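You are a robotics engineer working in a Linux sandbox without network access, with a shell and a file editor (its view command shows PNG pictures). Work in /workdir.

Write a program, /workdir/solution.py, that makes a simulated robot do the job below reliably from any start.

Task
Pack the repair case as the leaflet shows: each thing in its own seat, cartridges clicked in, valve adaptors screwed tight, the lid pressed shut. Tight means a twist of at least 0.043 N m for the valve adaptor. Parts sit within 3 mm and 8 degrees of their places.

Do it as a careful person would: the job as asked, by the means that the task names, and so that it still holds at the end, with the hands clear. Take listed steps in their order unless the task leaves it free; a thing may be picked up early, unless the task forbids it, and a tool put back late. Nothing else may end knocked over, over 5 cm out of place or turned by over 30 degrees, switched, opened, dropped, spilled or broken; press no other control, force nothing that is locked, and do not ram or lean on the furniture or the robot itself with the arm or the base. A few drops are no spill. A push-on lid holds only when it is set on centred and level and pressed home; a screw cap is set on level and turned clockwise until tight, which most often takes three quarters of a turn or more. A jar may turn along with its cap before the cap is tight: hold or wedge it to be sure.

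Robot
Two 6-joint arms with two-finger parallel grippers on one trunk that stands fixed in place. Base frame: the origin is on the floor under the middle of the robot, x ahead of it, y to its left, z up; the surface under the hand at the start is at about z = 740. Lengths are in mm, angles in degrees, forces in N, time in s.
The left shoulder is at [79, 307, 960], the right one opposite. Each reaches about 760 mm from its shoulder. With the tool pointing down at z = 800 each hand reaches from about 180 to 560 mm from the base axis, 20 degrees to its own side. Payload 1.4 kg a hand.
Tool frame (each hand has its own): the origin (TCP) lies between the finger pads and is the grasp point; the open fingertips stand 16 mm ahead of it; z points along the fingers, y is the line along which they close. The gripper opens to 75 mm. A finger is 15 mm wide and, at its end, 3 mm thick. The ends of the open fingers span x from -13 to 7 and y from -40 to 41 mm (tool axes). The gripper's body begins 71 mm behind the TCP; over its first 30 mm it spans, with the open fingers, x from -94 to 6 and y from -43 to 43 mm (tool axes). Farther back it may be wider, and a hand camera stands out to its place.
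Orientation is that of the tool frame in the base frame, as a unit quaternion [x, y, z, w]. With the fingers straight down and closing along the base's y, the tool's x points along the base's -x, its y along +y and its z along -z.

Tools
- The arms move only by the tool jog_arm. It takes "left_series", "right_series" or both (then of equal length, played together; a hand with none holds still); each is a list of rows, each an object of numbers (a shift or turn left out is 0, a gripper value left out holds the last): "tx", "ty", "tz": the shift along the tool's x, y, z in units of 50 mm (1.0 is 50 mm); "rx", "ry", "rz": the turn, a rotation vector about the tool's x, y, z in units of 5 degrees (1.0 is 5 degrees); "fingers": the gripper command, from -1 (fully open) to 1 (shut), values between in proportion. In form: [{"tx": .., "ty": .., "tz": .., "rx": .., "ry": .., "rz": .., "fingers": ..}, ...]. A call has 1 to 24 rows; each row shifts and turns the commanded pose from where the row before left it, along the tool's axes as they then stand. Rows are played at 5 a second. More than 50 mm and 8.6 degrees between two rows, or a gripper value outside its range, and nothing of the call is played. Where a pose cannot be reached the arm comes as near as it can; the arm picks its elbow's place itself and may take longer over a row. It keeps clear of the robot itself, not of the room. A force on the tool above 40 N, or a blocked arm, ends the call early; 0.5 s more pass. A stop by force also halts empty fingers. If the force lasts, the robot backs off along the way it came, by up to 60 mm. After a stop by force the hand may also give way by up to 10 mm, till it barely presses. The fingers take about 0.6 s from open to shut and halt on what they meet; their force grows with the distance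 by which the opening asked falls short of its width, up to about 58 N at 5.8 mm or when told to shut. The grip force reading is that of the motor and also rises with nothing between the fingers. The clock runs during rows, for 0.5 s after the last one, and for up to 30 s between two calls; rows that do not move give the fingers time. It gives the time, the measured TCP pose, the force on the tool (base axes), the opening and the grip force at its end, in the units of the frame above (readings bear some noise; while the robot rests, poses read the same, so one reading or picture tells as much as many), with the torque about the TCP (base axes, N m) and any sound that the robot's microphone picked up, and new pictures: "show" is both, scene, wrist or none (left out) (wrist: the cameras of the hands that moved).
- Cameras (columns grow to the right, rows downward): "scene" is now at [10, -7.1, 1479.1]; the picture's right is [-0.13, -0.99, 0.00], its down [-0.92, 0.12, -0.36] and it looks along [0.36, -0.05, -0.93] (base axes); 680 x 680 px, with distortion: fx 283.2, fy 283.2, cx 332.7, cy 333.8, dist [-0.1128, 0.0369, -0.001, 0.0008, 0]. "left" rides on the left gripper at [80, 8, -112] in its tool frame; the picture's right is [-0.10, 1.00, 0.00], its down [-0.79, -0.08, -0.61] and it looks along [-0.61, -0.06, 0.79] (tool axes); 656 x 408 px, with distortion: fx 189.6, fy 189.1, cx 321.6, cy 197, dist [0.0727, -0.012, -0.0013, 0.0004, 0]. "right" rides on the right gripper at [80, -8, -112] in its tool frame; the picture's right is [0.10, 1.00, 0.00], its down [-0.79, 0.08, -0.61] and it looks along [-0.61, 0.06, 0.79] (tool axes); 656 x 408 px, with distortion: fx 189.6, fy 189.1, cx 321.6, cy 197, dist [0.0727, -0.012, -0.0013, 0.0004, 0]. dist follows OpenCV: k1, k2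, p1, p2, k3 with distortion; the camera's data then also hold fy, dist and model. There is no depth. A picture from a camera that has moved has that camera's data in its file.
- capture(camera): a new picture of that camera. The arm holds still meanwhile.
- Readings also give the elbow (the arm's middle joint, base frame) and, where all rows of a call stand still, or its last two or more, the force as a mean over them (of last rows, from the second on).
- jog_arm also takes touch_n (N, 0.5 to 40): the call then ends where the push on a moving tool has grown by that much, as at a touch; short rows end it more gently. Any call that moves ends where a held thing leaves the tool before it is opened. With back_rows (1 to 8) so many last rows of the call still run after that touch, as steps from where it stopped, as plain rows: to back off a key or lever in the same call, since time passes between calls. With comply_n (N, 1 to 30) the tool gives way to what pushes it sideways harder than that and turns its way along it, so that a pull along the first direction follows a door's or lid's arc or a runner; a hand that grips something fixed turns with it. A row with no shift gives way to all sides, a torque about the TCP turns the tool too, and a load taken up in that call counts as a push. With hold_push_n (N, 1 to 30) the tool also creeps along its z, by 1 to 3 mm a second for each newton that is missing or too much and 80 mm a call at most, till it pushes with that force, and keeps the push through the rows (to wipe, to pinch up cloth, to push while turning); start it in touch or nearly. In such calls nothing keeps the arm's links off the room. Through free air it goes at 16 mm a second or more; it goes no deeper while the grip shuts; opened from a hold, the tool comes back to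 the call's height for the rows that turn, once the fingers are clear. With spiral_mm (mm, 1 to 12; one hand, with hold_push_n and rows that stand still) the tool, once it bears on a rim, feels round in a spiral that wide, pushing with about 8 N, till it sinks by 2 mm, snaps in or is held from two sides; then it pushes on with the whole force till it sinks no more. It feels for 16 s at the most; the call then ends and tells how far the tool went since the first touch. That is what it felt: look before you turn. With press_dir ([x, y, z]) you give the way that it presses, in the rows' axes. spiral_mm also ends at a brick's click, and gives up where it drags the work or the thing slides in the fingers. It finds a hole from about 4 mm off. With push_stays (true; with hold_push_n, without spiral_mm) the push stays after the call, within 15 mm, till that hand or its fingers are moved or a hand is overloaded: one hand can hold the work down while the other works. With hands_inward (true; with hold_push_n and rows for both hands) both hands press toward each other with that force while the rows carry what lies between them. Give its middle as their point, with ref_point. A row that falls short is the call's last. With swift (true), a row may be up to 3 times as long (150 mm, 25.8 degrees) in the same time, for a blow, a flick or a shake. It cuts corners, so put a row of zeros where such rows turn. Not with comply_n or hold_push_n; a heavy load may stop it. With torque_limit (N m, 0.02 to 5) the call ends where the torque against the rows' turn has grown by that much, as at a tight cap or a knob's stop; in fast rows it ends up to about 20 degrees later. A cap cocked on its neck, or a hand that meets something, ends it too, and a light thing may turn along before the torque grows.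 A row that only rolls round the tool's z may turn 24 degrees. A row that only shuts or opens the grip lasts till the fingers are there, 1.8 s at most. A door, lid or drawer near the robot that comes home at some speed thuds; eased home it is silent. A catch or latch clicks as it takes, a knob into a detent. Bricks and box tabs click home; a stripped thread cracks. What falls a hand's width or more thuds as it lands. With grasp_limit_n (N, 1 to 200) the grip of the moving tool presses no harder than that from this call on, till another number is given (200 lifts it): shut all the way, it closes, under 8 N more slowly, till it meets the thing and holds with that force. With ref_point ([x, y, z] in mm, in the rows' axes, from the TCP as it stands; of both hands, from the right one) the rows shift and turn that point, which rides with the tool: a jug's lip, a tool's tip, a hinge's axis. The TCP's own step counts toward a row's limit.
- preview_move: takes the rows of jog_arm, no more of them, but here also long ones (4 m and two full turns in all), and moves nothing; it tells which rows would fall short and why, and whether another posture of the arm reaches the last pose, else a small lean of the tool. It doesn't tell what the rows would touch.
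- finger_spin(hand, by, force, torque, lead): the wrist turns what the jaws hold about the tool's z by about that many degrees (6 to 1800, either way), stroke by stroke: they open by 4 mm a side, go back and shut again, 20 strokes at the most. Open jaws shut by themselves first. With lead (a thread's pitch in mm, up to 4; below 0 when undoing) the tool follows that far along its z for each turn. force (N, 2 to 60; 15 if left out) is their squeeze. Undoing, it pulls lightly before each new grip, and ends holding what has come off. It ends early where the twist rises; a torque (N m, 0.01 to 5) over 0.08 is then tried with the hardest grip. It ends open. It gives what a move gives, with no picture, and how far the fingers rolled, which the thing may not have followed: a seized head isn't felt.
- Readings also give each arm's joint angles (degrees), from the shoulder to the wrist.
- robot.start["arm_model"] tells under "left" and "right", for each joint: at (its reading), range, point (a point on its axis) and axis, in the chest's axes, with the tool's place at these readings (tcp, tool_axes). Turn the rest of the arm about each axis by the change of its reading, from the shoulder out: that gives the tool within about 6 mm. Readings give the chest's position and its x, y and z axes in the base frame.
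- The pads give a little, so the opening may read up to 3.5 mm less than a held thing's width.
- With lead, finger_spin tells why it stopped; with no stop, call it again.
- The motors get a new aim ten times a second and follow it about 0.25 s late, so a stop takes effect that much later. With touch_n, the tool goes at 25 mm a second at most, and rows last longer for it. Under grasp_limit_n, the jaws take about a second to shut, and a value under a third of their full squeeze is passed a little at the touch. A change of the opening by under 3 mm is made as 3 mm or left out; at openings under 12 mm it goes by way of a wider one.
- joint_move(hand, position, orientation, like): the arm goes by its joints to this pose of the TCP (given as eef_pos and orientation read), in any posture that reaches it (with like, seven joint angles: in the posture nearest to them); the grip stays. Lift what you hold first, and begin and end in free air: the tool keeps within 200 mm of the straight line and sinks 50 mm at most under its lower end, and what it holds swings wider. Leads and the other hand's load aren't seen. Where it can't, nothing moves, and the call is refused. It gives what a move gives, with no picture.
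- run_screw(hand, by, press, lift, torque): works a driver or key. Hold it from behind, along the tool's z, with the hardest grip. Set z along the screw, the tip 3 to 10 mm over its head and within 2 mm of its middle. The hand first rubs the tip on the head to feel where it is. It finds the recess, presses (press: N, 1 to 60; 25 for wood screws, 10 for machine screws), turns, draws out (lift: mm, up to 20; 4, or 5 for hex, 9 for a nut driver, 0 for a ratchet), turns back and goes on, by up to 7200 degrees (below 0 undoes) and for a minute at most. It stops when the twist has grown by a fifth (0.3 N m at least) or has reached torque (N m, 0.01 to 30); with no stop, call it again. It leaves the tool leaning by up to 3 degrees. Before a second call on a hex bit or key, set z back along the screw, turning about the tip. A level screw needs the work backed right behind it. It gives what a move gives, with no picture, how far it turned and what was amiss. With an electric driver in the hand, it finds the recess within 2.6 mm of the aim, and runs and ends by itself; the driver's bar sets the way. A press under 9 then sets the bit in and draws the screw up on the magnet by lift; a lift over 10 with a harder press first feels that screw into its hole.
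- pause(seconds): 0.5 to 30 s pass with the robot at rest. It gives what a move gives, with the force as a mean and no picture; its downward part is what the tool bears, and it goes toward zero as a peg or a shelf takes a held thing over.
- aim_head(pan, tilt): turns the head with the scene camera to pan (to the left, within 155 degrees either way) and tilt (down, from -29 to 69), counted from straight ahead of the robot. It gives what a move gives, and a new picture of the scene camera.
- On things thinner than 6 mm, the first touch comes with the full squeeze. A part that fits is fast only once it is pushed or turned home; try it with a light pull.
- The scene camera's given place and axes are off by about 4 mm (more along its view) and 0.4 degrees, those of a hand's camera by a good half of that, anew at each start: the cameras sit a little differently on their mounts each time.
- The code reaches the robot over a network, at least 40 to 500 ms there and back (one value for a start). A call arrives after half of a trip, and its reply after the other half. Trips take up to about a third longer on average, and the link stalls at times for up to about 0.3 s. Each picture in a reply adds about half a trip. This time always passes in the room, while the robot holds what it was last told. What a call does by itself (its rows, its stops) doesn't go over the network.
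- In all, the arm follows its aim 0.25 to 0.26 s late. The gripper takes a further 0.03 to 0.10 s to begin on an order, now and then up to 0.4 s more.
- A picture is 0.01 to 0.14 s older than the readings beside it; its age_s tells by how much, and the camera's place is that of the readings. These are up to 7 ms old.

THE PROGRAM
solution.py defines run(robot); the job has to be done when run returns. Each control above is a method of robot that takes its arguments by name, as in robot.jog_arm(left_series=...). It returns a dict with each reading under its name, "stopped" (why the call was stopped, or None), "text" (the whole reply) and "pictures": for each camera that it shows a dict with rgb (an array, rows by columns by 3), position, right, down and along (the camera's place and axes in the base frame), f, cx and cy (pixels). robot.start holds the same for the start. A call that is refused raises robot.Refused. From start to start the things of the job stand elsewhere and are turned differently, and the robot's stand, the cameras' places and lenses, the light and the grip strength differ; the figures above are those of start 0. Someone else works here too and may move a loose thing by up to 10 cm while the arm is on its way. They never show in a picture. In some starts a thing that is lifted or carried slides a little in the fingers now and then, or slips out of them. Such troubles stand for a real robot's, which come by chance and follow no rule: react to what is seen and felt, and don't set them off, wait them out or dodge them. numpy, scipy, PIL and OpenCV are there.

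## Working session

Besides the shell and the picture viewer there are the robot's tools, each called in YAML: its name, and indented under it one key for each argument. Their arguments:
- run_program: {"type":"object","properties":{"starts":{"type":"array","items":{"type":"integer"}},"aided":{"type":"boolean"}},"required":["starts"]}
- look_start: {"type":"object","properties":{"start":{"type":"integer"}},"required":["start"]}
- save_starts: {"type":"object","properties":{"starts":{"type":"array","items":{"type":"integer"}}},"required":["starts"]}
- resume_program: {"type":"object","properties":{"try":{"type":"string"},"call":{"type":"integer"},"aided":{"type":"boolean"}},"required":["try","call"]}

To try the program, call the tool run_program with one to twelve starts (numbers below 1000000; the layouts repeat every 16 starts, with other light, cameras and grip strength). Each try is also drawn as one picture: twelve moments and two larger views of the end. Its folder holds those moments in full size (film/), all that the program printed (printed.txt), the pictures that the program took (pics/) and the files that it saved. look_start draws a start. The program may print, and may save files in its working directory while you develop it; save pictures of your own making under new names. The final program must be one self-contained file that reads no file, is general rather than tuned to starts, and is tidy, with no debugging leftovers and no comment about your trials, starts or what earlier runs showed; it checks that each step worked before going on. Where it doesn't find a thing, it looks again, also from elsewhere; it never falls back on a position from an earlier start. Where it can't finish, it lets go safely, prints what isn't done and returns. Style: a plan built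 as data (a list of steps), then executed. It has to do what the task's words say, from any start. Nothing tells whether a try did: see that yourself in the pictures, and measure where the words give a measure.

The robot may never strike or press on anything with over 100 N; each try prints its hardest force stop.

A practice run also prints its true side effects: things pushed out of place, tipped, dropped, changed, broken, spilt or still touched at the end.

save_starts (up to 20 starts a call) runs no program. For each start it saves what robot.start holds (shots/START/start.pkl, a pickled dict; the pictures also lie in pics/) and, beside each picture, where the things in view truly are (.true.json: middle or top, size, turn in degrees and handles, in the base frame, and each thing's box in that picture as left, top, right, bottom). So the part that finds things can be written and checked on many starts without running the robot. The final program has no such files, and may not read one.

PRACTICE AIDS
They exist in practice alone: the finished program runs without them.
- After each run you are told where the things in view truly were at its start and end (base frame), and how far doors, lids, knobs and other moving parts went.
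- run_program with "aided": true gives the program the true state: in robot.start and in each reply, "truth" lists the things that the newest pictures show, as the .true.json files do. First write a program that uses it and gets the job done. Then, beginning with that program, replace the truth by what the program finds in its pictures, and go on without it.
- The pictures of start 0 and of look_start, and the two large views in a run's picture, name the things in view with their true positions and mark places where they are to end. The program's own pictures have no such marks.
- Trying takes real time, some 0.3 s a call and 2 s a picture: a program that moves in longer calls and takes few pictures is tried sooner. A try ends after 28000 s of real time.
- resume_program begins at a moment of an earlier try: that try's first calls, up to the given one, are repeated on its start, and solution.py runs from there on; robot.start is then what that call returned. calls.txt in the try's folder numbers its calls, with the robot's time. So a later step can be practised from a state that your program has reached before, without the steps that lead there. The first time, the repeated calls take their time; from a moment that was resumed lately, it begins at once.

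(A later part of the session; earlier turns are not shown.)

```bash
cd /workdir; cat src/l_bench.py; sed -n 1,270p src/m_hands.py
```

```text
# ---------------------------------------------------------------- what is on the bench

FIXTURE_SLOPE = 1.8


class Bench:
    """The case, the things and the fixtures, as they were last seen."""

    def __init__(self):
        self.case, self.things = None, []
        self.fixtures = np.zeros(MAP_SHAPE, np.uint8)
        self.firm, self.beyond = np.zeros(MAP_SHAPE, bool), False
        stamp(self.fixtures, DECK, MAP_CORNER, base=BENCH_Z)
        for side in SIGNS:
            cv2.circle(self.fixtures, (arm_base(side)[:2] - MAP_CORNER).astype(int).tolist(), 60, 255, -1)

    def survey(self, picture):
        """Learn from the head's picture where the case is, where the bench ends, and what tall things stand on it."""
        self.case = find_case(picture)
        if self.case is None:
            raise Trouble("the case does not show")
        search = Search(picture, [CASE_SHELL.moved(self.case)])
        outline = cv2.convexHull(np.argwhere(search.top)[:, ::-1].astype(np.int32))
        within = cv2.fillConvexPoly(np.zeros(search.top.shape, np.uint8), outline, 1)
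        intruding = (cv2.erode(within, disc(8)) > 0) & ~search.top & (np.cumsum(search.top, axis=1) > 12)
        heights = FIXTURE_SLOPE * COARSE * cv2.distanceTransform(np.uint8(~search.top), cv2.DIST_L2, 3)
        heights = np.minimum(heights, 255).astype(np.uint8) * grown(intruding.astype(np.uint8), 6)
        self.fixtures = np.maximum(self.fixtures, cv2.resize(heights, MAP_SHAPE[::-1]))
        self.firm = cv2.resize(search.top.astype(np.uint8), MAP_SHAPE[::-1]) > 0
        self.beyond = grown(np.uint8(search.top), 16) == 0

    def loose(self, kind=None):
        return [thing for thing in self.things if thing.seat is None and kind in (None, thing.kind)]

    def missing(self):
        return [kind for kind in KINDS.values() for _ in kind.seats[sum(thing.kind is kind for thing in self.things):]]

    def search(self, picture, known=()):
        packed = [thing.mesh for thing in self.things if thing.seat is not None]
        return Search(picture, [CASE_SHELL.moved(self.case), *packed], self.beyond).pass_over(known)

    def update(self, picture):
        """Find the loose things anew in the head's picture, and return the doubtful finds. Things at the rim of what
        it shows stay as they were known."""
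        def in_plain_view(thing):
            return sample(plain, [(thing.centre[:2] - MAP_CORNER) / COARSE]).any()

        search = self.search(picture)
        plain = cv2.erode(search.top.astype(np.uint8), disc(4))
        unseen = [thing for thing in self.loose() if not in_plain_view(thing)]
        self.things = [thing for thing in self.things if thing.seat is not None]
        finds = search.things(self.missing())
        self.adopt([find for find in finds if find.likeness > SURE] + [Find(thing, thing.kind.mesh) for thing in unseen])
        return [find for find in finds if find.likeness <= SURE and in_plain_view(find.thing)]

    def adopt(self, finds):
        """Take up the likeliest finds of things that are missing."""
        for find in sorted(finds, key=lambda find: -find.likeness):
            if find.thing.kind in self.missing() and all(norm(other.centre - find.thing.centre) > 24 for other in self.things):
                self.things.append(find.thing)

    def follow_case(self, picture):
        """Find the case anew in the head's picture, unless it shows where it was."""
        clear = picture.without(self.meshes(*self.loose()), 1)
        found = match(clear, paint_case, picture.view_of(self.case), [8, 8, 0.1, 0.05, 0.05, 3], (2.5, 1.6, 1.0, 0.7))
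        case = picture.camera @ found.view if found.score > 0.5 else find_case(picture)
        mark("follow", score=found.score, change=None if case is None else to_six(inverse(self.case) @ case))
        if case is not None:
            self.move_case(case)

    def move_case(self, case):
        for thing in self.things:
            if thing.seat is not None:
                thing.pose = case @ inverse(self.case) @ thing.pose
        self.case = case

    def backdrop(self, picture, *but):
        """What a picture would show of the case and of the things packed in it."""
        image = np.zeros_like(picture.rgb) + BENCH_COLOUR
        packed = sorted((thing for thing in self.things if thing.seat is not None and thing not in but),
                        key=lambda thing: -norm(thing.centre - picture.camera[:3, 3]))
        case = paint_case(picture, picture.view_of(self.case), 2)
        if case is not None:
            image[case.window][case.cover > 0.5] = cv2.GaussianBlur(case.colour, (0, 0), 0.4)[case.cover > 0.5]
        for drawing in filter(None, (draw(picture, thing.mesh.moved(inverse(picture.camera))) for thing in packed)):
            image[drawing.window] = drawing.colour + (1 - drawing.cover[..., None]) * image[drawing.window]
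        return image

    def meshes(self, *but):
        return [thing.mesh for thing in self.things if thing not in but]

    def terrain(self, *but):
        case = [] if self.case is None else [CASE_MESH.moved(self.case)]
        return Terrain(self.fixtures, case + [thing.bulk for thing in self.things if thing not in but])

    def in_the_way(self, points):
        """The loose things that come near some points."""
        def meets(thing):
            return (np.abs(carry(inverse(thing.pose), points) - thing.kind.middle) < thing.kind.size / 2 + 12).all(-1).any()

        return list(filter(meets, self.loose()))

    def free_rests(self, thing, terrain, toward, kept_free=(), count=10):
        """Poses in which a thing has room on the bench, at places that are well within reach and spread out."""
        kind, spots = thing.kind, np.mgrid[250:540:20, -560:561:20].reshape(2, -1).T
        blocked = np.uint8((terrain.tight > 0) | ~self.firm)
        for point in kept_free:
            cv2.circle(blocked, (point[:2] - MAP_CORNER).astype(int).tolist(), 8, 1, -1)
        ways = [turn_z(yaw) @ rest for rest in kind.rests() for yaw in Thing(kind, rest).headings(30)]
        rests, reach = shift(*spots.T, BENCH_Z)[:, None] @ ways, reaches(spots)
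        room = on_map(cv2.distanceTransform(1 - blocked, cv2.DIST_L2, 3), carry(rests, spots_on(kind.bulk, 24))).min(2) - 20
        cost = (norm(spots - thing.pose[:2, 3]) + norm(spots - toward[:2])) / 4 + np.abs(reach - 380).min(0) / 3
        cost = np.where((room > 0).any(1), cost - 2 * np.minimum(room, 30).mean(1), np.inf)
        chosen = []
        for number in range(count):
            best = (cost + number % 2 * 3 * np.maximum(reach.max(0) - 470, 0)).argmin()
            chosen += list(rests[best, (room[best] > 0) & np.isfinite(cost[best])])
            cost[norm(spots - spots[best]) < 70] = np.inf
        return chosen


# ---------------------------------------------------------------- taking and placing

FINE = (1.6, 1.0, 0.7)
LOOKOUTS = [(x, y) for x, ys in ((200, (120, 400, -400, -120)), (420, (-150, -450, 450, 150))) for y in ys]
SEARCH = [(0, 0), (0, 0), (0.9, 0), (-0.9, 0), (0, 0.9), (0, -0.9), (1.8, 0), (-1.8, 0)]
ENTRY_MARGIN = 2.0
CASE_FRICTION = 2.4
THREAD_PITCH, TIGHT_TWIST, FEWEST_TURNS, MOST_TURNS = 0.8, 0.06, 2.5, 11


def meeting_point(sightings, height, height_spread, size):
    """The point that agrees best with some lines of sight, each from an eye to a measured point, and with a height."""
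    normal = np.diag([0, 0, height_spread ** -2])
    pull = normal @ [0, 0, height]
    for (eye, point), spread in zip(sightings[::-1], (0.4, 1.0)):
        along = np.outer(point - eye, point - eye) / norm(point - eye) ** 2
        weight = (np.eye(3) - along) / spread ** 2 + along / (220 / size) ** 2
        normal, pull = normal + weight, pull + weight @ point
    return np.linalg.solve(normal, pull)


@dataclass
class Load:
    """A thing in the fingers: the tool's pose in its frame, where it lay, where and how the hand's camera last
    measured it, and the seat that has caught it once a snap is heard."""
    thing: Thing
    grasp: np.ndarray
    opening: float
    origin: np.ndarray
    measured_at: np.ndarray = None
    measured_grasp: np.ndarray = None
    imprint: Imprint = None
    score: float = 0.0
    catch: np.ndarray = None

    @property
    def foot(self):
        return inverse(self.grasp)[:3, 3]

    def pose(self, tool):
        return tool @ inverse(self.grasp)

    def spot(self, corner):
        """A corner of its underside, in the tool's frame."""
        return carry(inverse(self.grasp), corner * self.thing.kind.size / 2)


class Hands:
    """Moves of the two arms over the bench."""

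    def __init__(self, robot):
        self.robot, self.bench = robot, Bench()
        self.arms = [Arm(robot, side) for side in SIGNS]

    def travel(self, arm, goal, pace=28.0):
        """Go up, across and down to a tool pose, with the other arm out of the way."""
        for other in self.arms:
            if other is not arm and not other.parked and not np.allclose(goal, parking(arm.side)):
                self.park(other)
        if not arm.in_step:
            arm.glide(shift(z=np.clip(BENCH_Z + 110 - arm.tool[2, 3], 0, 45)) @ arm.tool)
            arm.regain_step()
        arm.parked = False
        arm.recall_frame(goal[:3, 3])
        spots, load = [BODY_SPOTS, finger_spots(arm.opening)[::4]], arm.load
        if load:
            spots.append(carry(inverse(load.grasp), spots_on(load.thing.kind.bulk, 8)))
        joints = route(arm, goal, np.vstack(spots), self.bench.terrain(load and load.thing))
        if joints is None:
            raise Trouble("there is no free way for the arm")
        self.check(arm, arm.follow(paced(arm.side, joints, pace)))

    def check(self, arm, played=True):
        if arm.load and arm.opening < 0.6 * arm.load.opening:
            raise Trouble(f"the {arm.load.thing.kind.name} has left the fingers")
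        if not played and (arm.load is None or arm.load.thing.seat is None):
            raise Trouble("the arm was stopped")

    def park(self, arm):
        if not arm.parked:
            self.travel(arm, parking(arm.side), 40)
            arm.parked = True

    def head_picture(self):
        """The bench from the head, with both arms out of the way."""
        for arm in self.arms:
            self.park(arm)
        picture = Picture(self.robot.aim_head(pan=0, tilt=60)["pictures"]["scene"])
        return picture.without([part.moved(arm.tool) for arm in self.arms for part in (PALM, fingers_mesh(arm.opening))], 7)

    def seek(self, finds):
        """Look for missing things with the hands' cameras: at doubtful finds, along the near edge where the head does not
        see, over the bench, and in the case."""
        bench = self.bench
        for place in [find.thing.centre[:2] for find in finds] + LOOKOUTS:
            arm = self.arms[int(place[1] < 0)]
            for tool in viewpoints(arm, np.array([*place, BENCH_Z]), bench.terrain(), 1) if bench.missing() else []:
                arm.open_to(0)
                self.travel(arm, tool, 40)
                finds += bench.search(arm.look(), bench.loose()).things(bench.missing(), place, 220)
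                mark("seek", side=arm.side, camera=arm.tool @ arm.mount, tool=arm.tool, finds=[(find.thing.kind.name, round(find.likeness, 2), find.thing.centre.round().tolist()) for find in finds])
                bench.adopt([find for find in finds if find.likeness > SURE])
        for arm in self.arms:
            for tool in viewpoints(arm, bench.case[:3, 3], bench.terrain(), 1) if set(bench.missing()) - {LID} else []:
                self.travel(arm, tool, 40)
                picture = self.sight_case(arm)
                search = CaseSearch(picture, bench.backdrop(picture), bench.case)
                finds += [find for find in map(search.stray, set(bench.missing()) - {LID}) if find.likeness > 0.6]
                mark("strays", side=arm.side, camera=picture.camera, tool=arm.tool, finds=[(find.thing.kind.name, round(find.likeness, 2), find.thing.centre.round().tolist()) for find in finds])
        bench.adopt(finds)

    def take_stock(self):
        """See anew where the case and the things are."""
        picture = self.head_picture()
        self.bench.follow_case(picture)
        self.seek(self.bench.update(picture))

    def calibrate(self):
        """Look at the empty case from many postures, to learn how the arms and their cameras truly stand."""
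        def view_of_case(arm):
            picture = arm.look()
            start = slide(picture, paint_case, picture.view_of(bench.case), 3, 45)
            return match(picture, paint_case, start, [30, 30, 30, 5, 5, 5], (4, 3, 2, *FINE))

        bench, sightings, mounts, first = self.bench, [], {arm: arm.mount for arm in self.arms}, self.bench.case
        for arm in self.arms:
            for number, tool in enumerate(viewpoints(arm, bench.case[:3, 3], bench.terrain(), 6)):
                self.travel(arm, tool, 40)
                if number == 0:
                    mounts[arm] = arm.mount = find_mount(arm)
                    posture, sways = arm.joints, []
                    for way in (1, -1, 1):
                        arm.follow(posture - np.outer([1, 2, 2, 2, 1, 0], way * (USUAL_PLAY > 0)))
                        view = view_of_case(arm).view
                        sways.append((arm.readings + arm.offsets, way, view))
                    arm.play = fit_play(arm, sways)
                    arm.slack = -arm.play / 2
                    mark("play", play=arm.play * 10, sways=sways)
                found = view_of_case(arm)
                if found.score > 0.5:
                    sightings.append((arm, arm.joints - arm.offsets, found.view))
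                    bench.case = fit_arms(self.arms, sightings, mounts, first)

    def sight_case(self, arm):
        """Measure the case in a hand's picture; it also shows how high and level the hand truly is."""
        bench, picture = self.bench, arm.look()
        if arm.load:
            arm.load.thing.pose = arm.load.pose(arm.tool)
        clear = picture.without(bench.meshes(), 3)
        focus = shift(*np.clip(carry(inverse(bench.case), arm.tool[:3, 3])[:2], np.negative(CASE_HALF), CASE_HALF))
        view = picture.view_of(bench.case)
        found = match(clear, paint_case, view, [8, 8, 6, 1.5, 1.5, 3], (3.0, *FINE))
        for reach in (30, 80):
            if found.score < 0.6:
                wide = match(clear, paint_case, slide(clear, paint_case, view, 4, reach), [30, 30, 10, 3, 3, 10], (6, 4, 3, 2, *FINE))
                found = wide if wide.score > found.score + 0.03 else found
        mark("case", score=found.score, change=to_six(inverse(focus) @ inverse(view) @ found.view @ focus))
        if found.score < 0.45:
            raise Trouble("the case is not where it was")
        seen = picture.camera @ found.view
        level = shift(*(seen @ focus)[:2, 3], BENCH_Z) @ turn_z(yaw_of(seen)) @ inverse(focus)
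        arm.correct(level @ inverse(seen))
        picture.camera = arm.tool @ arm.mount
        bench.move_case(level)
        return picture

    def sight_load(self, arm):
        """Measure, over the bare bench, where the held thing sits in the fingers. At first its height in them is known by touch."""
        load, whole = arm.load, arm.look()
        kind, picture = load.thing.kind, whole.without(self.bench.meshes(load.thing), 0)
        guess, across = load.pose(arm.tool), turn_z(yaw_of(arm.tool, 1) - 90)[:3, :3]
        spread = [2, 0.7, 1.5 if load.imprint else 0.12, 0.05, 0.05, 0.01 if kind.spins == ROUND else 0.5]
        found, score = measured(picture, kind.mesh, guess, spread, FINE, across)
        mark("load", side=arm.side, kind=kind.name, guess=guess, found=found, score=score, camera=picture.camera, tool=arm.tool)
        if load.imprint and (score < load.score - 0.1 or norm((found - guess)[:3, 3]) > 4):
            raise Trouble(f"the {kind.name} has slipped in the fingers")
        load.thing.pose = found if score > 0.3 else guess
        load.grasp = load.measured_grasp = inverse(load.thing.pose) @ arm.tool
        load.measured_at, load.imprint, load.score = arm.tool, Imprint(whole, load.thing.mesh), score

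    def sight_thing(self, arm, thing, widely):
        """The line of sight to a thing on the bench, whose pose is brought up to date. Widely, it may lie any way nearby."""
        def fit(guess):
            spread = [15, 15, 8, 0.05, 0.05, 0.01 if guess.round else 12]
            return measured(picture, kind.mesh, guess.pose, spread, (2.5, *FINE), reach=40 if widely and guess is thing else 8)

        def merit(each):
            place, score = each
            neck = filled(picture, NECK.moved(place)) if kind is CARTRIDGE else 0
            return score + 0.3 * neck - norm((carry(place, kind.centre) - thing.centre)[:2]) / 400

        kind, picture, guesses = thing.kind, arm.look().without(self.bench.meshes(thing), 0), [thing]
        if widely:
            guesses += [find.thing for find in self.bench.search(picture).things([kind], thing.centre, 90)]
            guesses += [guess.turned(180) for guess in guesses if not guess.round and len(kind.spins) != 2]
        fits = list(map(fit, guesses))
        found, score = max(fits, key=merit)
        mark("thing", side=arm.side, kind=kind.name, guess=thing.pose, found=found, score=score, camera=picture.camera, tool=arm.tool, scores=[round(f[1], 2) for f in fits])
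        if score < 0.45:
            raise Trouble(f"the {kind.name} is not where it was")
        sighting = picture.camera[:3, 3], carry(found, kind.centre)
        height = BENCH_Z + carry(kind.rests()[int(lean_of(found) > 45)], kind.centre)[2]
        centre = meeting_point([sighting], height, 2.5, kind.span)
        thing.pose = shift(*(centre - sighting[1])[:2], height - sighting[1][2]) @ found
        return sighting

    def take(self, arm, thing, tool, finely):
        """Look at a thing, feel for the bench beside it, and close the fingers on it: finely at the height that its seat
        asks for, else down at the bench. Tells whether it was where it was thought."""
        kind, grasp, before = thing.kind, inverse(thing.pose) @ tool, thing.pose
        terrain, width, low = self.bench.terrain(thing), float(kind.width_for(grasp)), grounded(tool, kind.width, kind.ledge)
        opening = next((width + more for more in (30, 22, 16) if terrain.room(carry(low, finger_spots(width + more + 8)), True) > -1),
                       width + 12)
        arm.open_to(opening)
        self.travel(arm, shift(z=HOVER) @ low)
        sightings = [self.sight_thing(arm, thing, True)]
        spin = min(turn_z(np.array(kind.spins)), key=lambda spin: norm(to_six(inverse(before) @ thing.pose @ spin)[3:]))
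        thing.pose = thing.pose @ spin
        change = to_six(inverse(before) @ thing.pose)
        if norm(change[:3]) > 25 or norm(change[3:]) > 12:
            return False
        self.check(arm, arm.glide(arm.raised(grounded(thing.pose @ grasp, opening, kind.ledge), 11), 5))
        if not arm.touch_down(PINCH, arm.tip_height - kind.ledge):
            raise Trouble("the fingers did not find the bench")
        rise = np.array([0, 0, kind.ledge - arm.tip_height])
        if norm(rise) > 14:
            raise Trouble("the fingers came down on something")
        arm.correct(pose(rise))
        sightings = [(eye + rise, point + rise) for eye, point in sightings]
        thing.pose = pose(meeting_point(sightings, thing.centre[2], 0.4, kind.span) - thing.centre) @ thing.pose
        mark("touch", rise=rise[2], side=arm.side, elbow=arm.joints[2], lean=lean_of(arm.tool @ DOWN), finely=finely)
        sightings.append(self.sight_thing(arm, thing, False))
        centre = meeting_point(sightings, thing.centre[2], 0.4, kind.span)
        arm.correct(shift(z=thing.centre[2] - centre[2]))
        thing.pose = shift(*(centre - thing.centre)[:2]) @ thing.pose
        tool = thing.pose @ grasp if finely else grounded(thing.pose @ grasp, opening, kind.ledge)
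        if finely:
            arm.trim(PINCH, carry(tool, PINCH), yaw_of(tool, 1), aside=0.7, high=1.3)
            if kind.ribbed:
                width = 8.0
                arm.open_to(12.5)
                arm.touch_down(PINCH, 2.5)
        elif norm((carry(arm.tool, PINCH) - carry(tool, PINCH))[:2]) > 2.5:
            arm.sink(PINCH, -10)
            arm.trim(PINCH, carry(tool, PINCH), yaw_of(tool, 1), aside=1.5)
            arm.touch_down(PINCH, arm.tip_height - kind.ledge)
        arm.shut(kind.grip)
        self.hold(arm, thing, width)
        if finely:
            self.sight_load(arm)
        return True

    def pick_out(self, arm, thing, tool):
        """Look closely at a thing that lies loose in the case, and pinch it as low as its neighbours allow."""
        bench, kind, grasp = self.bench, thing.kind, inverse(thing.pose) @ tool
        width = float(kind.width_for(grasp))
        arm.open_to(width + 12)
        self.travel(arm, shift(z=HOVER) @ tool)
        picture = self.sight_case(arm)
        found, score = measured(picture, kind.mesh, thing.pose, [8, 8, 3, 0.05, 0.05, 0.01 if thing.round else 12], (2.5, *FINE),
                                reach=12, backdrop=bench.backdrop(picture))
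        mark("thing", side=arm.side, kind=kind.name, guess=thing.pose, found=found, score=score, camera=picture.camera, tool=arm.tool)
        thing.pose, thing.astray = found if score > 0.35 else thing.pose, False
        tool = skimming(thing.pose @ grasp, width + 12, bench.terrain(thing))
        self.close_on_case(arm, inverse(bench.case) @ tool, width + 12, kind.grip)
        self.hold(arm, thing, width)

    def hold(self, arm, thing, width):
        """Note that the fingers have drawn a thing to their middle and squared it, and lift it."""
        kind, heading, pinch = thing.kind, yaw_of(arm.tool, 1), carry(arm.tool, PINCH)
```

```bash
cd /workdir; sed -n 271,540p src/m_hands.py
```

```text
        mark("shut", opening=arm.opening, off=(inverse(thing.pose) @ arm.tool @ pose(PINCH))[:2, 3], tips=arm.tip_height)
        if not 0.4 * width < arm.opening < width + 3:
            arm.open_to(kind.width + 20)
            raise Trouble(f"the fingers missed the {kind.name}")
        if kind.spins != ROUND or lean_of(thing.pose) > 45:
            heading -= wrapped(heading - yaw_of(thing.pose, 1), 90)
        squaring = cv2.Rodrigues(np.cross(turn_z(heading)[:3, 0], arm.tool[:3, 1]))[0]
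        squared = pose(pinch, squaring) @ pose(-pinch) @ thing.pose
        aside = carry(inverse(arm.tool) @ squared, kind.centre)[1]
        arm.load, thing.seat = Load(thing, inverse(squared) @ arm.tool @ shift(y=aside), arm.opening, thing.pose), None
        above = shift(z=32) @ arm.tool
        self.check(arm, arm.sink(PINCH, -9) and arm.glide(above))

    def let_go(self, arm, more=8.0):
        thing = arm.load.thing
        thing.pose = arm.load.pose(arm.tool) if thing.seat is None else self.bench.case @ thing.seat
        arm.open_to(arm.opening + more)
        arm.load = None
        arm.glide(shift(z=HOVER) @ arm.tool, 2.5)
        return thing

    def set_down(self, arm, tool, rest):
        """Stand the held thing on the bench, from a tool pose that leaves it resting as given."""
        load, thing = arm.load, arm.load.thing
        held = np.vstack([carry(inverse(load.grasp), thing.kind.outline), finger_spots(arm.opening)])
        tool = shift(z=-lowest(tool, held)) @ tool
        self.travel(arm, arm.raised(tool, 18))
        arm.touch_down(load.foot, lowest(arm.tool, held))
        self.check(arm)
        arm.correct(shift(z=-lowest(arm.tool, held)))
        self.let_go(arm, 18)
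        lying = lean_of(rest) > 45
        turn = 0.0 if thing.kind.spins == ROUND and not lying else wrapped(yaw_of(thing.pose, 2 * lying) - yaw_of(rest, 2 * lying))
        centre = carry(rest, thing.kind.centre)
        thing.pose = shift(*thing.centre[:2]) @ turn_z(turn) @ shift(*-centre[:2]) @ rest

    def gaps(self, arm):
        """How high the corners of the held thing's underside are over the rim of its seat."""
        kind = arm.load.thing.kind
        return carry(arm.load.pose(arm.tool), kind.underside)[:, 2] - BENCH_Z - kind.seats[0][2, 3] - kind.rim

    def still_held(self, arm, picture, leeway):
        """Whether the held thing sits in the fingers as it was measured. The lid sags in them, so its handle is measured anew."""
        load = arm.load
        mark("held", side=arm.side, kind=load.thing.kind.name, found=load.pose(arm.tool), camera=picture.camera, case=self.bench.case,
             likeness=load.imprint.likeness(picture))
        if load.thing.kind is not LID:
            return load.imprint.fits(picture, leeway)
        guess = arm.tool @ inverse(load.measured_grasp)
        found, score = measured(picture, LID.mesh, guess, [2, 0.05, 3.5, 0.02, 1.2, 0.02], (2.5, *FINE), guess[:3, :3])
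        mark("lid", score=score * 100, change=to_six(inverse(guess) @ found)[[0, 2, 4]])
        load.grasp = inverse(found) @ arm.tool
        return score > 0.6

    def line_up(self, arm, entry):
        """Bring the held thing to where the shoulder alone takes it to a pose in the case. Tells whether it has stayed in the fingers as it was."""
        load, kind, leans = arm.load, arm.load.thing.kind, any(arm.load.thing.kind.lean)
        for _ in range(8):
            if not self.still_held(arm, self.sight_case(arm), int(leans)):
                return False
            target = self.bench.case @ entry
            heading = None if kind.spins == ROUND else yaw_of(target @ load.grasp, 1)
            change = arm.change_to(load.foot, target[:3, 3], heading)
            landing = inverse(target) @ load.pose(arm.tool_at(arm.joints + change))
            uneven = np.abs(landing[2, :2]) @ kind.size[:2] > max(2.5, kind.size[0] / 45) or lean_of(landing) > 3
            rough = uneven or not 1.5 < self.gaps(arm).min() < 20 or np.abs(change[3:5]).max() > 2.5
            mark("over", gap=self.gaps(arm).min(), change=change * [1, 1, 1, 4.2, 2.9, 1], lean=lean_of(landing), rough=rough)
            if rough:
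                self.check(arm, arm.glide(arm.raised(target @ load.grasp, 10), 2.5))
            elif arm.trim(load.foot, target[:3, 3], heading, 0.7 if leans else 0.4) < (2.5 if leans else 1.2):
                return True
        raise Trouble(f"the {kind.name} cannot be brought over its seat")

    def way_in(self, arm, seat):
        """The seat, turned as suits the arm best, and the corner of it that a long thing enters first."""
        load, kind, terrain = arm.load, arm.load.thing.kind, self.bench.terrain(arm.load.thing)
        place, spins = self.bench.case @ seat, turn_z(np.array(kind.spins))
        cost = seat_costs(arm, kind, place, load.grasp, terrain, leeway=2.5)
        if kind is ADAPTOR:
            cost -= np.minimum(stroke_steps(arm, place @ spins @ load.grasp, terrain), 10) / 2
        if np.isinf(cost).all():
            raise Trouble(f"the {kind.name} cannot get to its seat as it is held")
        seat = seat @ spins[cost.argmin()]
        corners = np.array([[1, 1, 0], [1, -1, 0], [-1, 1, 0], [-1, -1, 0]]) * any(kind.lean)
        tools = self.bench.case @ seat @ np.array([leaning(kind, corner, *kind.lean) for corner in corners]) @ load.grasp
        turn, joints = (self.bench.case @ seat)[:3, :3], arm.solve(tools)
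        rises = [arm.wrist_turns(angles, load.spot(corner), turn @ corner)[1] for angles, corner in zip(joints, corners)]
        trembling = (np.maximum(60 - joints[:, 2], 0) / 12) ** 2
        return seat, corners[np.argmin(np.minimum(strain(arm, tools, terrain), 50) + trembling + 6 * np.abs(np.add(rises, 0.1)))]

    def lean_in(self, arm, seat, corner):
        """Dip the held thing's low corner into its seat, shove it against the two walls there, and lay the thing down from there."""
        load, kind = arm.load, arm.load.thing.kind
        spot, turn = load.spot(corner), (self.bench.case @ seat)[:3, :3]
        rise = arm.wrist_turns(arm.joints, spot, (ENTRY_MARGIN + 0.5) * turn @ corner)[1]
        dip = np.clip(kind.rim / 2 + rise, 0.4 * kind.rim, 0.75 * kind.rim)
        self.check(arm, arm.sink(spot, self.gaps(arm).min() + dip))
        arm.trim(spot, carry(arm.tool, spot) - [0, 0, self.gaps(arm).min() + dip], aside=4, high=kind.rim / 5, tries=3)
        before, depth = carry(arm.tool, spot), -self.gaps(arm).min()
        self.check(arm, arm.shove(spot, (ENTRY_MARGIN + 4) * turn @ corner))
        mark("shoved", depth=depth, went=(carry(arm.tool, spot) - before) @ turn * (corner + [0, 0, 1]),
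             past=(carry(inverse(self.bench.case @ seat), carry(arm.tool, spot)) * corner - kind.size / 2)[:2], corner=corner[:2])
        place = shift(*carry(arm.tool, spot)[:2], BENCH_Z + seat[2, 3]) @ turn_z(yaw_of(load.pose(arm.tool))) @ pose(-corner * kind.size / 2)
        leans = [(along, 1) for along in np.linspace(1, 0, 5)] + [(0, across) for across in np.linspace(0.9, 0, 10)]
        tools = place @ np.array([leaning(kind, corner, *each) for each in np.multiply(leans, kind.lean)]) @ load.grasp
        self.check(arm, arm.follow(arm.solve(tools), firmly=True, bearing=(load.foot, 0.8 * turn @ corner - [0, 0, 3])))

    def insert(self, arm, seat, presses=()):
        """Bring the held thing over its seat by the hand's camera and lower it in, then press harder and harder till it snaps."""
        bench, load, kind = self.bench, arm.load, arm.load.thing.kind
        corner, refusals = None, 0
        for offset in SEARCH:
            arriving = corner is None
            if arriving:
                seat, corner = self.way_in(arm, seat)
            entry = shift(z=kind.rim) @ seat @ shift(*offset)
            if corner.any():
                entry = entry @ pose(-ENTRY_MARGIN * corner - [0, 0, 1]) @ turn_z(75 * sum(offset) / kind.size[0]) @ leaning(kind, corner, *kind.lean)
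            if arriving:
                self.travel(arm, arm.raised(bench.case @ entry @ load.grasp, 30 if kind is LID else 15))
            if self.line_up(arm, entry):
                load.catch = seat if presses else None
                if corner.any():
                    self.lean_in(arm, seat, corner)
                else:
                    first = min(kind.rim, 4.5)
                    self.check(arm, arm.sink(load.foot, self.gaps(arm).min() + first, kind.rim - first + 1, firmly=True))
                if load.thing.seat is not None:
                    return
                picture = self.sight_case(arm)
                unmoved, gaps = self.still_held(arm, picture, 1), self.gaps(arm)
                mark("sunk", elbow=arm.joints[2], lean=lean_of(arm.tool @ DOWN), gaps=[gaps.min(), gaps.max()], off=to_six(inverse(bench.case @ seat) @ load.pose(arm.tool)))
                entered = gaps.mean() < -2 if kind is LID else gaps.max() < -0.75 * kind.rim and (unmoved or kind.grip > 20)
                for force in presses if entered else ():
                    if load.thing.seat is None:
                        arm.press(PINCH, force)
                if entered and not presses:
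                    load.thing.seat = seat
                if load.thing.seat is not None:
                    return
                refusals += entered
                if unmoved and not entered and abs(gaps.min()) < 3.5 and not corner.any():
                    ray = load.thing.centre - picture.camera[:3, 3]
                    load.grasp = inverse(pose(-gaps.min() * ray / ray[2]) @ load.pose(arm.tool)) @ arm.tool
                arm.sink(load.foot, min(self.gaps(arm).min(), 0) - (18 if corner.any() else 11))
                if refusals > 2:
                    break
                if unmoved and arm.in_step:
                    continue
            self.travel(arm, load.measured_at)
            self.sight_load(arm)
            corner = None
        raise Trouble(f"the {kind.name} does not go into its seat")

    def check_packed(self, arm, thing):
        """See, from two heights if need be, that a thing that was let go sits in its seat."""
        for _ in range(2):
            picture = self.sight_case(arm).without(self.bench.meshes(thing), 0)
            found, score = measured(picture, thing.kind.mesh, thing.pose, [3, 3, 3, 0.05, 0.05, 0.01], FINE,
                                    backdrop=self.bench.backdrop(picture, *self.bench.things))
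            mark("packed", side=arm.side, kind=thing.kind.name, camera=picture.camera, tool=arm.tool, case=self.bench.case, found=found, score=score, off=(inverse(thing.pose) @ found)[:3, 3])
            ray = thing.centre - picture.camera[:3, 3]
            if score > 0.28 and norm(np.cross((found - thing.pose)[:3, 3], ray)) < 2.8 * norm(ray):
                return
            self.travel(arm, shift(z=30) @ arm.tool)
        self.bench.things.remove(thing)
        raise Trouble(f"the {thing.kind.name} does not sit in its seat")

    def close_on_case(self, arm, grasp, opening, force):
        """Close the fingers on something that is fast to the case, at a tool pose in the case's frame."""
        arm.open_to(opening)
        self.travel(arm, shift(z=24) @ self.bench.case @ grasp, 34)
        for _ in range(3):
            self.sight_case(arm)
            goal = carry(self.bench.case @ grasp, PINCH)
            if norm((carry(arm.tool, PINCH) - goal)[:2]) < 4.5:
                break
            self.check(arm, arm.glide(shift(z=22) @ self.bench.case @ grasp))
        self.check(arm, arm.glide(self.bench.case @ grasp, 3))
        arm.trim(PINCH, goal, aside=2.2, high=1.8, tries=3)
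        arm.shut(force)
        mark("closed", opening=arm.opening, off=carry(arm.tool, PINCH) - goal)

    def draw_back(self, arm, height=HOVER):
        """Open the fingers a little and lift them clear."""
        arm.open_to(arm.opening + 9)
        arm.glide(shift(z=height) @ arm.tool, 3)

    def drag_case(self, arm, grasp, goal):
        """Pinch the case's wall and slide the case to a goal."""
        bench = self.bench
        self.close_on_case(arm, grasp, 15, 45)
        if not 0.3 < arm.opening < 6:
            raise Trouble("the fingers missed the case's wall")
        for legs in range(math.ceil(norm((goal - bench.case)[:3, 3]) / 80), 0, -1):
            end = between(bench.case, goal, 1 / legs)
            way = (end - bench.case)[:3, 3]
            self.check(arm, arm.glide(end @ grasp, 6, bearing=(inverse(grasp)[:3, 3], CASE_FRICTION * way / (norm(way) + 3))))
            heading = turn_z(yaw_of(arm.tool @ inverse(grasp)))
            bench.move_case(shift(*carry(arm.tool, PINCH)[:2], BENCH_Z) @ heading @ shift(*-carry(grasp, PINCH)[:2]))
            mark("dragged", short=to_six(inverse(bench.case) @ end)[[0, 1, 5]])
            self.sight_case(arm)
        self.draw_back(arm)

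    def draw_in(self, pull, thing):
        """Set a fingertip on a thing and slide it along. Tells whether it was where it was thought."""
        arm, before = pull.arm, thing.centre
        arm.open_to(FULL_OPENING)
        self.travel(arm, pose(-0.25 * (pull.tool[:3, 2] * [100, 100, 0] - [0, 0, 160])) @ pull.tool)
        sightings = [self.sight_thing(arm, thing, True)]
        if norm(thing.centre - before) > 35:
            return False
        for height in (16, 9):
            self.check(arm, arm.glide(arm.raised(pose(thing.centre - before) @ pull.tool, height)))
            sightings.append(self.sight_thing(arm, thing, False))
            centre = meeting_point(sightings, thing.centre[2], 6, thing.kind.span)
            rise = np.array([0, 0, thing.centre[2] - centre[2]])
            arm.correct(pose(rise))
            sightings = [(eye + rise, point + rise) for eye, point in sightings]
            thing.pose = pose(centre + rise - thing.centre) @ thing.pose
            mark("pin", rise=rise[2], joints=arm.joints)
        goal = carry(pose(thing.centre - before) @ pull.tool, pull.tip)
        arm.trim(pull.tip, goal, aside=1.5)
        arm.touch_down(pull.tip, carry(arm.tool, pull.tip)[2] - goal[2])
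        mark("rest", off=carry(arm.tool, pull.tip) - goal, side=arm.side, kind=thing.kind.name, camera=arm.look().camera, found=thing.pose, score=1)
        arm.glide(pose(pull.way) @ arm.tool, 4, bearing=(pull.tip, [0, 0, -5]))
        thing.pose = pose(pull.way) @ thing.pose
        mark("pulled", off=carry(arm.tool, pull.tip) - goal - pull.way, side=arm.side, kind=thing.kind.name, camera=arm.look().camera, found=thing.pose, score=1)
        arm.glide(shift(z=HOVER) @ arm.tool)
        return True

    def twist(self, arm, thing, angle):
        """Turn the held adaptor clockwise. Tells whether the twist has grown to that of a tight one."""
        spot, before = carry(inverse(arm.tool), thing.pose[:3, 3]) * [1, 0, 1], yaw_of(arm.tool)
        axis, angles = pose(carry(arm.tool, spot)), np.linspace(0, angle, 1 + math.ceil(angle / 6))[1:]
        tools = shift(z=-THREAD_PITCH * angles / 360) @ axis @ turn_z(-angles) @ inverse(axis) @ arm.tool
        played = arm.follow(arm.solve(tools), bearing=(spot, [0, 0, -1.5]), torque_limit=TIGHT_TWIST)
        thing.turns += ((before - yaw_of(arm.tool) + 30) % 360 - 30) / 360
        mark("twist", turns=thing.turns, stopped=str(arm.reply["stopped"])[:45], tips=arm.tip_height, moment=arm.reply[arm.side + "_moment"][2] * 100)
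        return not played and "torque grew" in str(arm.reply["stopped"])

    def screw_tight(self, thing):
        """Turn an adaptor on its stud, stroke by stroke, till its twist has grown at two strokes running."""
        spins, stops = turn_z(np.array(ROUND)), 0
        while stops < 2:
            terrain, holder = self.bench.terrain(thing), next((arm for arm in self.arms if arm.load), None)
            if holder:
                axis = pose(thing.centre)
                arm, holder.load = holder, None
                arm.relax()
                steps = stroke_steps(arm, axis @ spins @ inverse(axis) @ arm.tool, terrain)[0]
            else:
                tips = ADAPTOR.tips + 1 - THREAD_PITCH * min(thing.turns, 4)
                grasps = thing.seat @ shift(z=tips + 15) @ spins @ DOWN @ shift(-PINCH[0])
                runs = np.array([stroke_steps(arm, self.bench.case @ grasps, terrain) for arm in self.arms])
                which, start = np.unravel_index(runs.argmax(), runs.shape)
                arm, steps = self.arms[which], runs.max()
                if steps < 2:
                    raise Trouble("no hand has room to turn the valve adaptor")
                self.close_on_case(arm, grasps[start], ADAPTOR.width + 9, 25)
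            if not 0.7 * ADAPTOR.width < arm.opening < ADAPTOR.width + 2:
                raise Trouble("the fingers missed the valve adaptor on its stud")
            stops = (stops + 1) * (steps > 0 and self.twist(arm, thing, steps * ROUND[1]))
            self.draw_back(arm, 14)
            if thing.turns > MOST_TURNS:
                raise Trouble("the valve adaptor does not get tight")
        if thing.turns < FEWEST_TURNS:
            raise Trouble("the valve adaptor jams on its stud")
```

```bash
cd /workdir; cat src/n_plan.py src/g_parts.py
```

```text
# ---------------------------------------------------------------- the job

ATTEMPTS = 6
PRESSES = (12, 20, 27, 33, 38)


class Packer:
    """The steps of the job, each of which may be begun again after a trouble."""

    def __init__(self, robot):
        self.hands = Hands(robot)
        self.bench, self.arms = self.hands.bench, self.hands.arms
        self.shunned, self.last_grasp = [], None

    def look_round(self):
        picture = self.hands.head_picture()
        self.bench.survey(picture)
        doubtful = self.bench.update(picture)
        self.hands.calibrate()
        self.hands.seek(doubtful)

    def bring_case_near(self):
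        bench, goal = self.bench, place_for_case(self.bench)
        way = np.vstack([carry(between(bench.case, goal, share), CASE_SPOTS * [1.05, 1.08, 1]) for share in np.linspace(0.2, 1, 5)])
        mark("goal", change=to_six(inverse(bench.case) @ goal)[[0, 1, 5]], place=goal[:2, 3])
        for _ in range(4):
            if norm(to_six(inverse(bench.case) @ goal) * [1, 1, 1, 1, 1, 2.5]) < 18:
                return
            self.clear(way, None, goal)
            self.hands.drag_case(*plan_drag(self.arms, bench, goal))
        raise Trouble("the case does not come near")

    def clear(self, points, spared, case):
        """Move the things aside that are in the way of some points."""
        for _ in range(12):
            things = [thing for thing in self.bench.in_the_way(points) if thing is not spared]
            if not things:
                return
            moves = [(self.plan(thing, case @ thing.kind.seats[0], kept_free=points), thing) for thing in things]
            move, thing = min(moves, key=lambda each: each[0].cost if each[0] else np.inf)
            if move is None:
                self.draw_near(thing, spared)
            else:
                self.make(move, thing)
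        raise Trouble("things stay in the way")

    def plan(self, thing, place, kept_free=(), terrain=None):
        """A thing's next move toward a place, or aside if some points are to be kept free."""
        bench = self.bench
        terrain = terrain or bench.terrain(thing)
        seating = seating_costs(self.arms, thing.kind, place, Terrain(bench.fixtures, []) if len(kept_free) else terrain)
        rests = bench.free_rests(thing, terrain, place[:3, 3], kept_free)
        return plan_move(self.arms, thing, place, seating, terrain, rests, self.shunned, aside=len(kept_free) > 0 or thing.astray)

    def make(self, move, thing):
        """Make a move. Tells whether the thing is now held, ready for its seat."""
        mark("plan", kind=thing.kind.name, cost=move.cost, side=move.arm.side, direct=move.leave is None, tilt=lean_of(move.take @ DOWN))
        self.last_grasp = move.arm, move.take
        if thing.astray:
            self.hands.pick_out(move.arm, thing, move.take)
            self.hands.set_down(move.arm, move.leave, move.rest)
            self.hands.take_stock()
        elif self.hands.take(move.arm, thing, move.take, finely=move.leave is None) and move.leave is not None:
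            self.hands.set_down(move.arm, move.leave, move.rest)
        return move.arm.load is not None

    def draw_near(self, thing, spared=None):
        """Slide a thing that no hand can take toward where one can."""
        pulls = [pull for pull in (plan_pull(arm, self.bench, thing) for arm in self.arms) if pull]
        if not pulls:
            raise Trouble(f"the {thing.kind.name} is out of reach")
        pull = min(pulls, key=lambda each: each.cost)
        mark("pull", kind=thing.kind.name, cost=pull.cost, side=pull.arm.side, tilt=lean_of(pull.tool @ DOWN), way=pull.way[:2], elbow=pull.arm.solve(pull.tool)[2])
        if spared is None:
            self.clear(pull.sweep(thing), thing, self.bench.case)
        if self.hands.draw_in(pull, thing):
            self.hands.take_stock()

    def make_way(self, thing, place):
        """Deal with what keeps a thing from its seat: the case's place, its neighbours or its own place."""
        bench = self.bench
        bare = bench.terrain(*bench.loose())
        if np.isinf(seating_costs(self.arms, thing.kind, place, bare)).all():
            return self.bring_case_near()
        move = self.plan(thing, place, terrain=bare)
        points = carry(move.take, np.vstack([BODY_SPOTS, finger_spots(thing.kind.width + 12)])) if move else ()
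        if move and any(other is not thing for other in bench.in_the_way(points)):
            return self.clear(points, thing, bench.case)
        return self.draw_near(thing)

    def fetch(self, kind, seat):
        """Get a thing of a kind into a hand, held as its seat asks. Returns the arm."""
        bench = self.bench
        for _ in range(12):
            if not bench.loose(kind):
                raise Trouble(f"the {kind.name} does not show")
            moves = [(self.plan(thing, bench.case @ seat), thing) for thing in bench.loose(kind)]
            move, thing = min(moves, key=lambda each: each[0].cost if each[0] else 1000 + reaches(each[1].centre).min())
            if move is None:
                self.make_way(thing, bench.case @ seat)
            elif self.make(move, thing):
                return move.arm
        raise Trouble(f"the {kind.name} does not come to hand")

    def packed(self, kind, seat):
        return next((thing for thing in self.bench.things
                     if thing.kind is kind and thing.seat is not None and norm((thing.seat - seat)[:2, 3]) < 1), None)

    def lay(self, name, number, presses=()):
        kind = KINDS[name]
        if not self.packed(kind, kind.seats[number]):
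            arm = self.fetch(kind, kind.seats[number])
            self.hands.insert(arm, kind.seats[number], presses)
            thing = self.hands.let_go(arm)
            if not presses:
                self.hands.check_packed(arm, thing)

    def click_in(self, name, number):
        self.lay(name, number, PRESSES)

    def screw_on(self, name, number):
        kind, seat = KINDS[name], KINDS[name].seats[number]
        if not self.packed(kind, seat):
            self.hands.insert(self.fetch(kind, seat), seat)
        self.hands.screw_tight(self.packed(kind, seat))

    def stand_clear(self):
        self.hands.head_picture()

    def let_go_safely(self):
        """Put what a hand holds back where it lay, and open the hands."""
        for arm in self.arms:
            load = arm.load
            if load and load.thing.seat is None and arm.opening > 0.6 * load.opening:
                try:
                    self.hands.set_down(arm, load.origin @ load.grasp, load.origin)
                except Trouble as trouble:
                    print(f"While putting back the {load.thing.kind.name}: {trouble}")
            arm.load = None
            if not arm.parked:
                self.hands.draw_back(arm)

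    def recover(self, step):
        """Free the hands, and see anew where things are."""
        self.shunned += [self.last_grasp] * bool(self.last_grasp)
        self.let_go_safely()
        for arm in self.arms:
            arm.local_frames.clear()
        if step.action is not Packer.look_round:
            self.hands.take_stock()

    def carry_out(self, step):
        """Do a step, beginning again after each trouble. Tells whether it got done."""
        self.shunned, self.last_grasp = [], None
        mark("begin", kind=step.text)
        for attempt in range(ATTEMPTS):
            try:
                if attempt:
                    self.recover(step)
                step.action(self, *step.arguments)
                return True
            except Trouble as trouble:
                mark("trouble", why=str(trouble))
                print(f"{step.text}: {trouble}")
        return False


@dataclass
class Step:
    text: str
    action: object
    arguments: tuple = ()


def steps_for(verb, action, *names):
    """One step for each seat of the named kinds."""
    return [Step(f"{verb} {name}" + f" {number + 1}" * (len(KINDS[name].seats) > 1), action, (name, number))
            for name in names for number in range(len(KINDS[name].seats))]


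PLAN = [
    Step("look round", Packer.look_round),
    Step("bring the case near", Packer.bring_case_near),
    *steps_for("lay in", Packer.lay, "green lever", "yellow lever", "blue lever"),
    *steps_for("click in", Packer.click_in, "cartridge"),
    *steps_for("lay in", Packer.lay, "spoke key", "patch tin", "rim tape", "brake pad"),
    *steps_for("screw on", Packer.screw_on, "valve adaptor"),
    *steps_for("stand in", Packer.lay, "lamp cell", "inflator head", "chalk", "glue pot"),
    *steps_for("press on", Packer.click_in, "lid"),
    Step("stand clear", Packer.stand_clear),
]


def run(robot):
    packer = Packer(robot)
    for number, step in enumerate(PLAN):
        if not packer.carry_out(step):
            packer.let_go_safely()
            print("Not done: " + ", ".join(left.text for left in PLAN[number:]))
            return
    print("The case is packed and shut.")
# ---------------------------------------------------------------- the things to pack

ALONG_X = turn_y(90)
ROUND = tuple(range(0, 360, 15))
LID_TOP = 35.0
LID_SHELL = box((-140.5, 140.5), (-83.5, 83.5), (0, LID_TOP), CASE_GREY, 20)


def lever_mesh(colour):
    def bar(*sections):
        return loft([(x, -7, 0, -half, half) for x, half in sections], colour).moved(ALONG_X)

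    def ridge(start, end, half, top):
        return loft([(7, start, end, -half, half), (top - 1, start, end, -half, half),
                     (top, start + 0.8, end - 0.8, 0.8 - half, half - 0.8)], colour)

    hole = lathe([(4.7, 7, None), (3.3, 7, colour), (3.3, 0, np.multiply(colour, 0.45))], 12).moved(shift(-41.9))
    return joined([bar((-51.8, 5.8), (-49.2, 7.8), (-45.2, 7.8)), bar((-38.6, 7.8), (45.5, 7.8), (51.8, 4.7)), hole,
                   *(box((-45.2, -38.6), ys, (0, 7), colour) for ys in ((3.3, 7.8), (-7.8, -3.3))),
                   ridge(-29, 29.7, 4.5, 11.7), ridge(45.2, 52, 4.8, 11.7)])


def turned(*outline):
    """A turned body that starts on its axis or at its bore."""
    return lathe([(*outline[0], None), *outline[1:]], sides=max(16, int(1.4 * max(row[0] for row in outline))))


def part_meshes():
    soot, slate, steel, white = (28, 29, 29), (50, 49, 49), (140, 140, 138), (200, 195, 190)
    brass, dull_brass, amber, rust = (190, 152, 70), (125, 100, 38), (150, 118, 32), (148, 74, 56)
    green, card = (48, 112, 58), (90, 65, 44)
    blocks = [box((x - 5.8, x + 5.8), (-4.6, 4.6), (5.5, 15), rust) for x in (-13.9, 0, 13.9)]
    return {
        "rim tape": turned((12, 0), (20.7, 0, soot), (20.7, 16, soot), (13, 16, slate), (12, 16, (165, 125, 92)), (12, 0, card)),
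        "patch tin": turned((0, 0), (18.5, 0, steel), (18.5, 11, (120, 120, 120)), (19.2, 11, green), (19.2, 17, green), (0, 17, green)),
        "spoke key": turned((4.4, 0), (14.7, 0, steel), (14.7, 12, (105, 108, 106)), (4.4, 12, (150, 150, 150)), (4.4, 0, soot)),
        "brake pad": joined([box((-20.8, 20.8), (-5.3, 5.3), (0, 5.5), steel), *blocks]),
        "glue pot": turned((0, 0), (9.7, 0, amber), (9.7, 20, amber), (6.8, 21.6, amber), (6.8, 31, white), (0, 31, white)),
        "chalk": turned((0, 0), (5.7, 0, white), (5.7, 30, white), (0, 30, white)),
        "inflator head": turned((0, 0), (8.5, 0, soot), (8.5, 14, (75, 20, 16)), (10, 14, soot), (10, 21.6, soot), (5, 21.6, slate),
                                (5, 30, (95, 74, 22)), (0, 30, brass)),
        "lamp cell": turned((0, 0), (5.7, 0, soot), (5.7, 19.5, soot), (5.7, 28.5, dull_brass), (1.9, 28.5, brass), (1.9, 30, white),
                            (0, 30, white)),
        "cartridge": turned((0, -44), (5.5, -42.5, steel), (9.3, -38.5, steel), (10.7, -33, steel), (10.7, -23, steel),
                            (10.7, 9.7, (165, 82, 28)), (10.7, 16, steel), (9, 23, steel), (4, 30, steel), (4, 44, steel),
                            (0, 44, steel)).moved(shift(z=11) @ ALONG_X),
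        "valve adaptor": turned((0, 6), (3, 6, soot), (3, 0, (60, 45, 15)), (7.1, 0, dull_brass), (7.1, 11, (160, 128, 50)),
                                (3.4, 11, (160, 128, 50)), (3.4, 20, (160, 128, 50)), (0, 20, brass)),
        "lid": joined([box((-45.4, 45.4), (-7, 7), (15.7, 22.4), BLACK),
                       *(box(xs, (-6.6, 6.6), (0, 15.7), BLACK) for xs in ((-45.4, -34.7), (34.7, 45.4)))]).moved(shift(z=LID_TOP)),
        "green lever": lever_mesh((45, 112, 62)), "yellow lever": lever_mesh((180, 140, 40)), "blue lever": lever_mesh((55, 85, 155)),
    }


@dataclass(eq=False)
class Kind:
    """A sort of thing. Its frame has the origin in the middle of its underside and x along its length.

    The fingertips end `tips` over its underside, and it sinks by `rim` into its seat. `spins` are the turns
    that leave it the same, and `holds` the places along it, each with a turn, where the fingers may take it. A long
    thing enters its seat with a `lean`, lengthwise and crosswise.
    """
    name: str
    width: float
    tips: float
    rim: float
    seats: list
    spins: tuple = ROUND
    holds: tuple = ((0, 0),)
    grip: float = 40.0
    topples: bool = False
    ribbed: bool = False
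    ledge: float = 0.0
    weight: float = 0.0
    lean: tuple = (0, 0)
    clear: tuple = ()

    def __post_init__(self):
        self.mesh = MESHES[self.name]
        self.bulk = joined([self.mesh, *self.clear])
        self.outline = np.unique(self.bulk.corners().round(1), axis=0)
        self.underside = self.outline[self.outline[:, 2] < self.outline[:, 2].min() + 0.5]
        self.centre = (self.mesh.corners().min(0) + self.mesh.corners().max(0)) / 2
        self.middle = (self.outline.min(0) + self.outline.max(0)) / 2
        self.size, self.span = np.ptp(self.outline, axis=0), np.ptp(self.mesh.corners(), axis=0).max()

    def width_for(self, grasp):
        """How wide it is between the fingers of tool poses in its own frame."""
        return np.where((np.abs(grasp[..., 0, 1]) > 0.7) & (self.spins != ROUND), self.size[0], self.width)

    def rests(self):
        """The ways it can rest on the bench."""
        return [np.eye(4)] + [shift(-self.centre[2], 0, self.size[0] / 2 + 0.2) @ ALONG_X] * self.topples


def seats_at(places, z=FLOOR, yaw=0):
    return [shift(x, y, z) @ turn_z(yaw) for x, y in places]


def both_ways(*places):
    return tuple(itertools.product(places, (0, 180)))


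MESHES = part_meshes()
KINDS = {kind.name: kind for kind in (
    *(Kind(f"{colour} lever", 16, 9.5, 4.1, seats_at([seat]), (0,), both_ways(0, -10, 10, -20, 20), ribbed=True, lean=(2.5, 14))
      for colour, seat in zip(("green", "yellow", "blue"), LEVER_SEATS)),
    Kind("cartridge", 22, 4.5, 14, seats_at([(42.1, y) for y in CLIP_YS], 7.6), (0,), ((-2.5, 0), (2.5, 180)), 60),
    Kind("spoke key", 30, 4, 13.8, seats_at([KEY_SEAT])),
    Kind("patch tin", 39, 7, 4.5, seats_at([TIN_SEAT])),
    Kind("rim tape", 42, 5, 9.6, seats_at([TAPE_SEAT]), grip=10),
    Kind("brake pad", 11, 6.5, 4.5, seats_at(PAD_SEATS, yaw=90), (0, 180), ((0, 0), (-13, 0), (13, 0), (0, 90)), lean=(5, 15)),
    Kind("valve adaptor", 15, 3.5, 4.5, seats_at(STUDS, 13), topples=True),
    Kind("lamp cell", 12, 12, 9, seats_at(CELL_SEATS), topples=True),
    Kind("inflator head", 21, 10.5, 7.1, seats_at([HEAD_SEAT]), topples=True),
    Kind("chalk", 12, 12, 9, seats_at([CHALK_SEAT]), grip=30, topples=True),
    Kind("glue pot", 20, 10, 7, seats_at([GLUE_SEAT]), grip=30, topples=True),
    Kind("lid", 14, LID_TOP + 0.5, WALL_TOP - FLOOR, seats_at([(0, 0)]), (0, 180), grip=60,
         ledge=LID_TOP, weight=2.2, lean=(2.2, 3.5), clear=(LID_SHELL,)),
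)}
ADAPTOR, CARTRIDGE, LID = KINDS["valve adaptor"], KINDS["cartridge"], KINDS["lid"]
NECK = CARTRIDGE.mesh.only(CARTRIDGE.mesh.quads[..., 0].min(1) > 33)


@dataclass(eq=False)
class Thing:
    """One of the things. Once it is packed, `seat` is its pose in the case; `turns` counts how far it has been screwed on.
    It is `astray` when it lies loose in the case."""
    kind: Kind
    pose: np.ndarray
    seat: np.ndarray = None
    turns: float = 0.0
    astray: bool = False

    @property
    def mesh(self):
        return self.kind.mesh.moved(self.pose)

    @property
    def bulk(self):
        return self.kind.bulk.moved(self.pose)

    @property
    def centre(self):
        return carry(self.pose, self.kind.centre)

    @property
    def lying(self):
        return lean_of(self.pose) > 45

    @property
    def round(self):
        """Whether a turn on the bench leaves it the same."""
        return self.kind.spins == ROUND and not self.lying

    def headings(self, step):
        return [0] if self.round else range(0, 180 if len(self.kind.spins) == 2 else 360, step)

    def turned(self, angle):
        return Thing(self.kind, pose(self.centre) @ turn_z(angle) @ pose(-self.centre) @ self.pose)
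```

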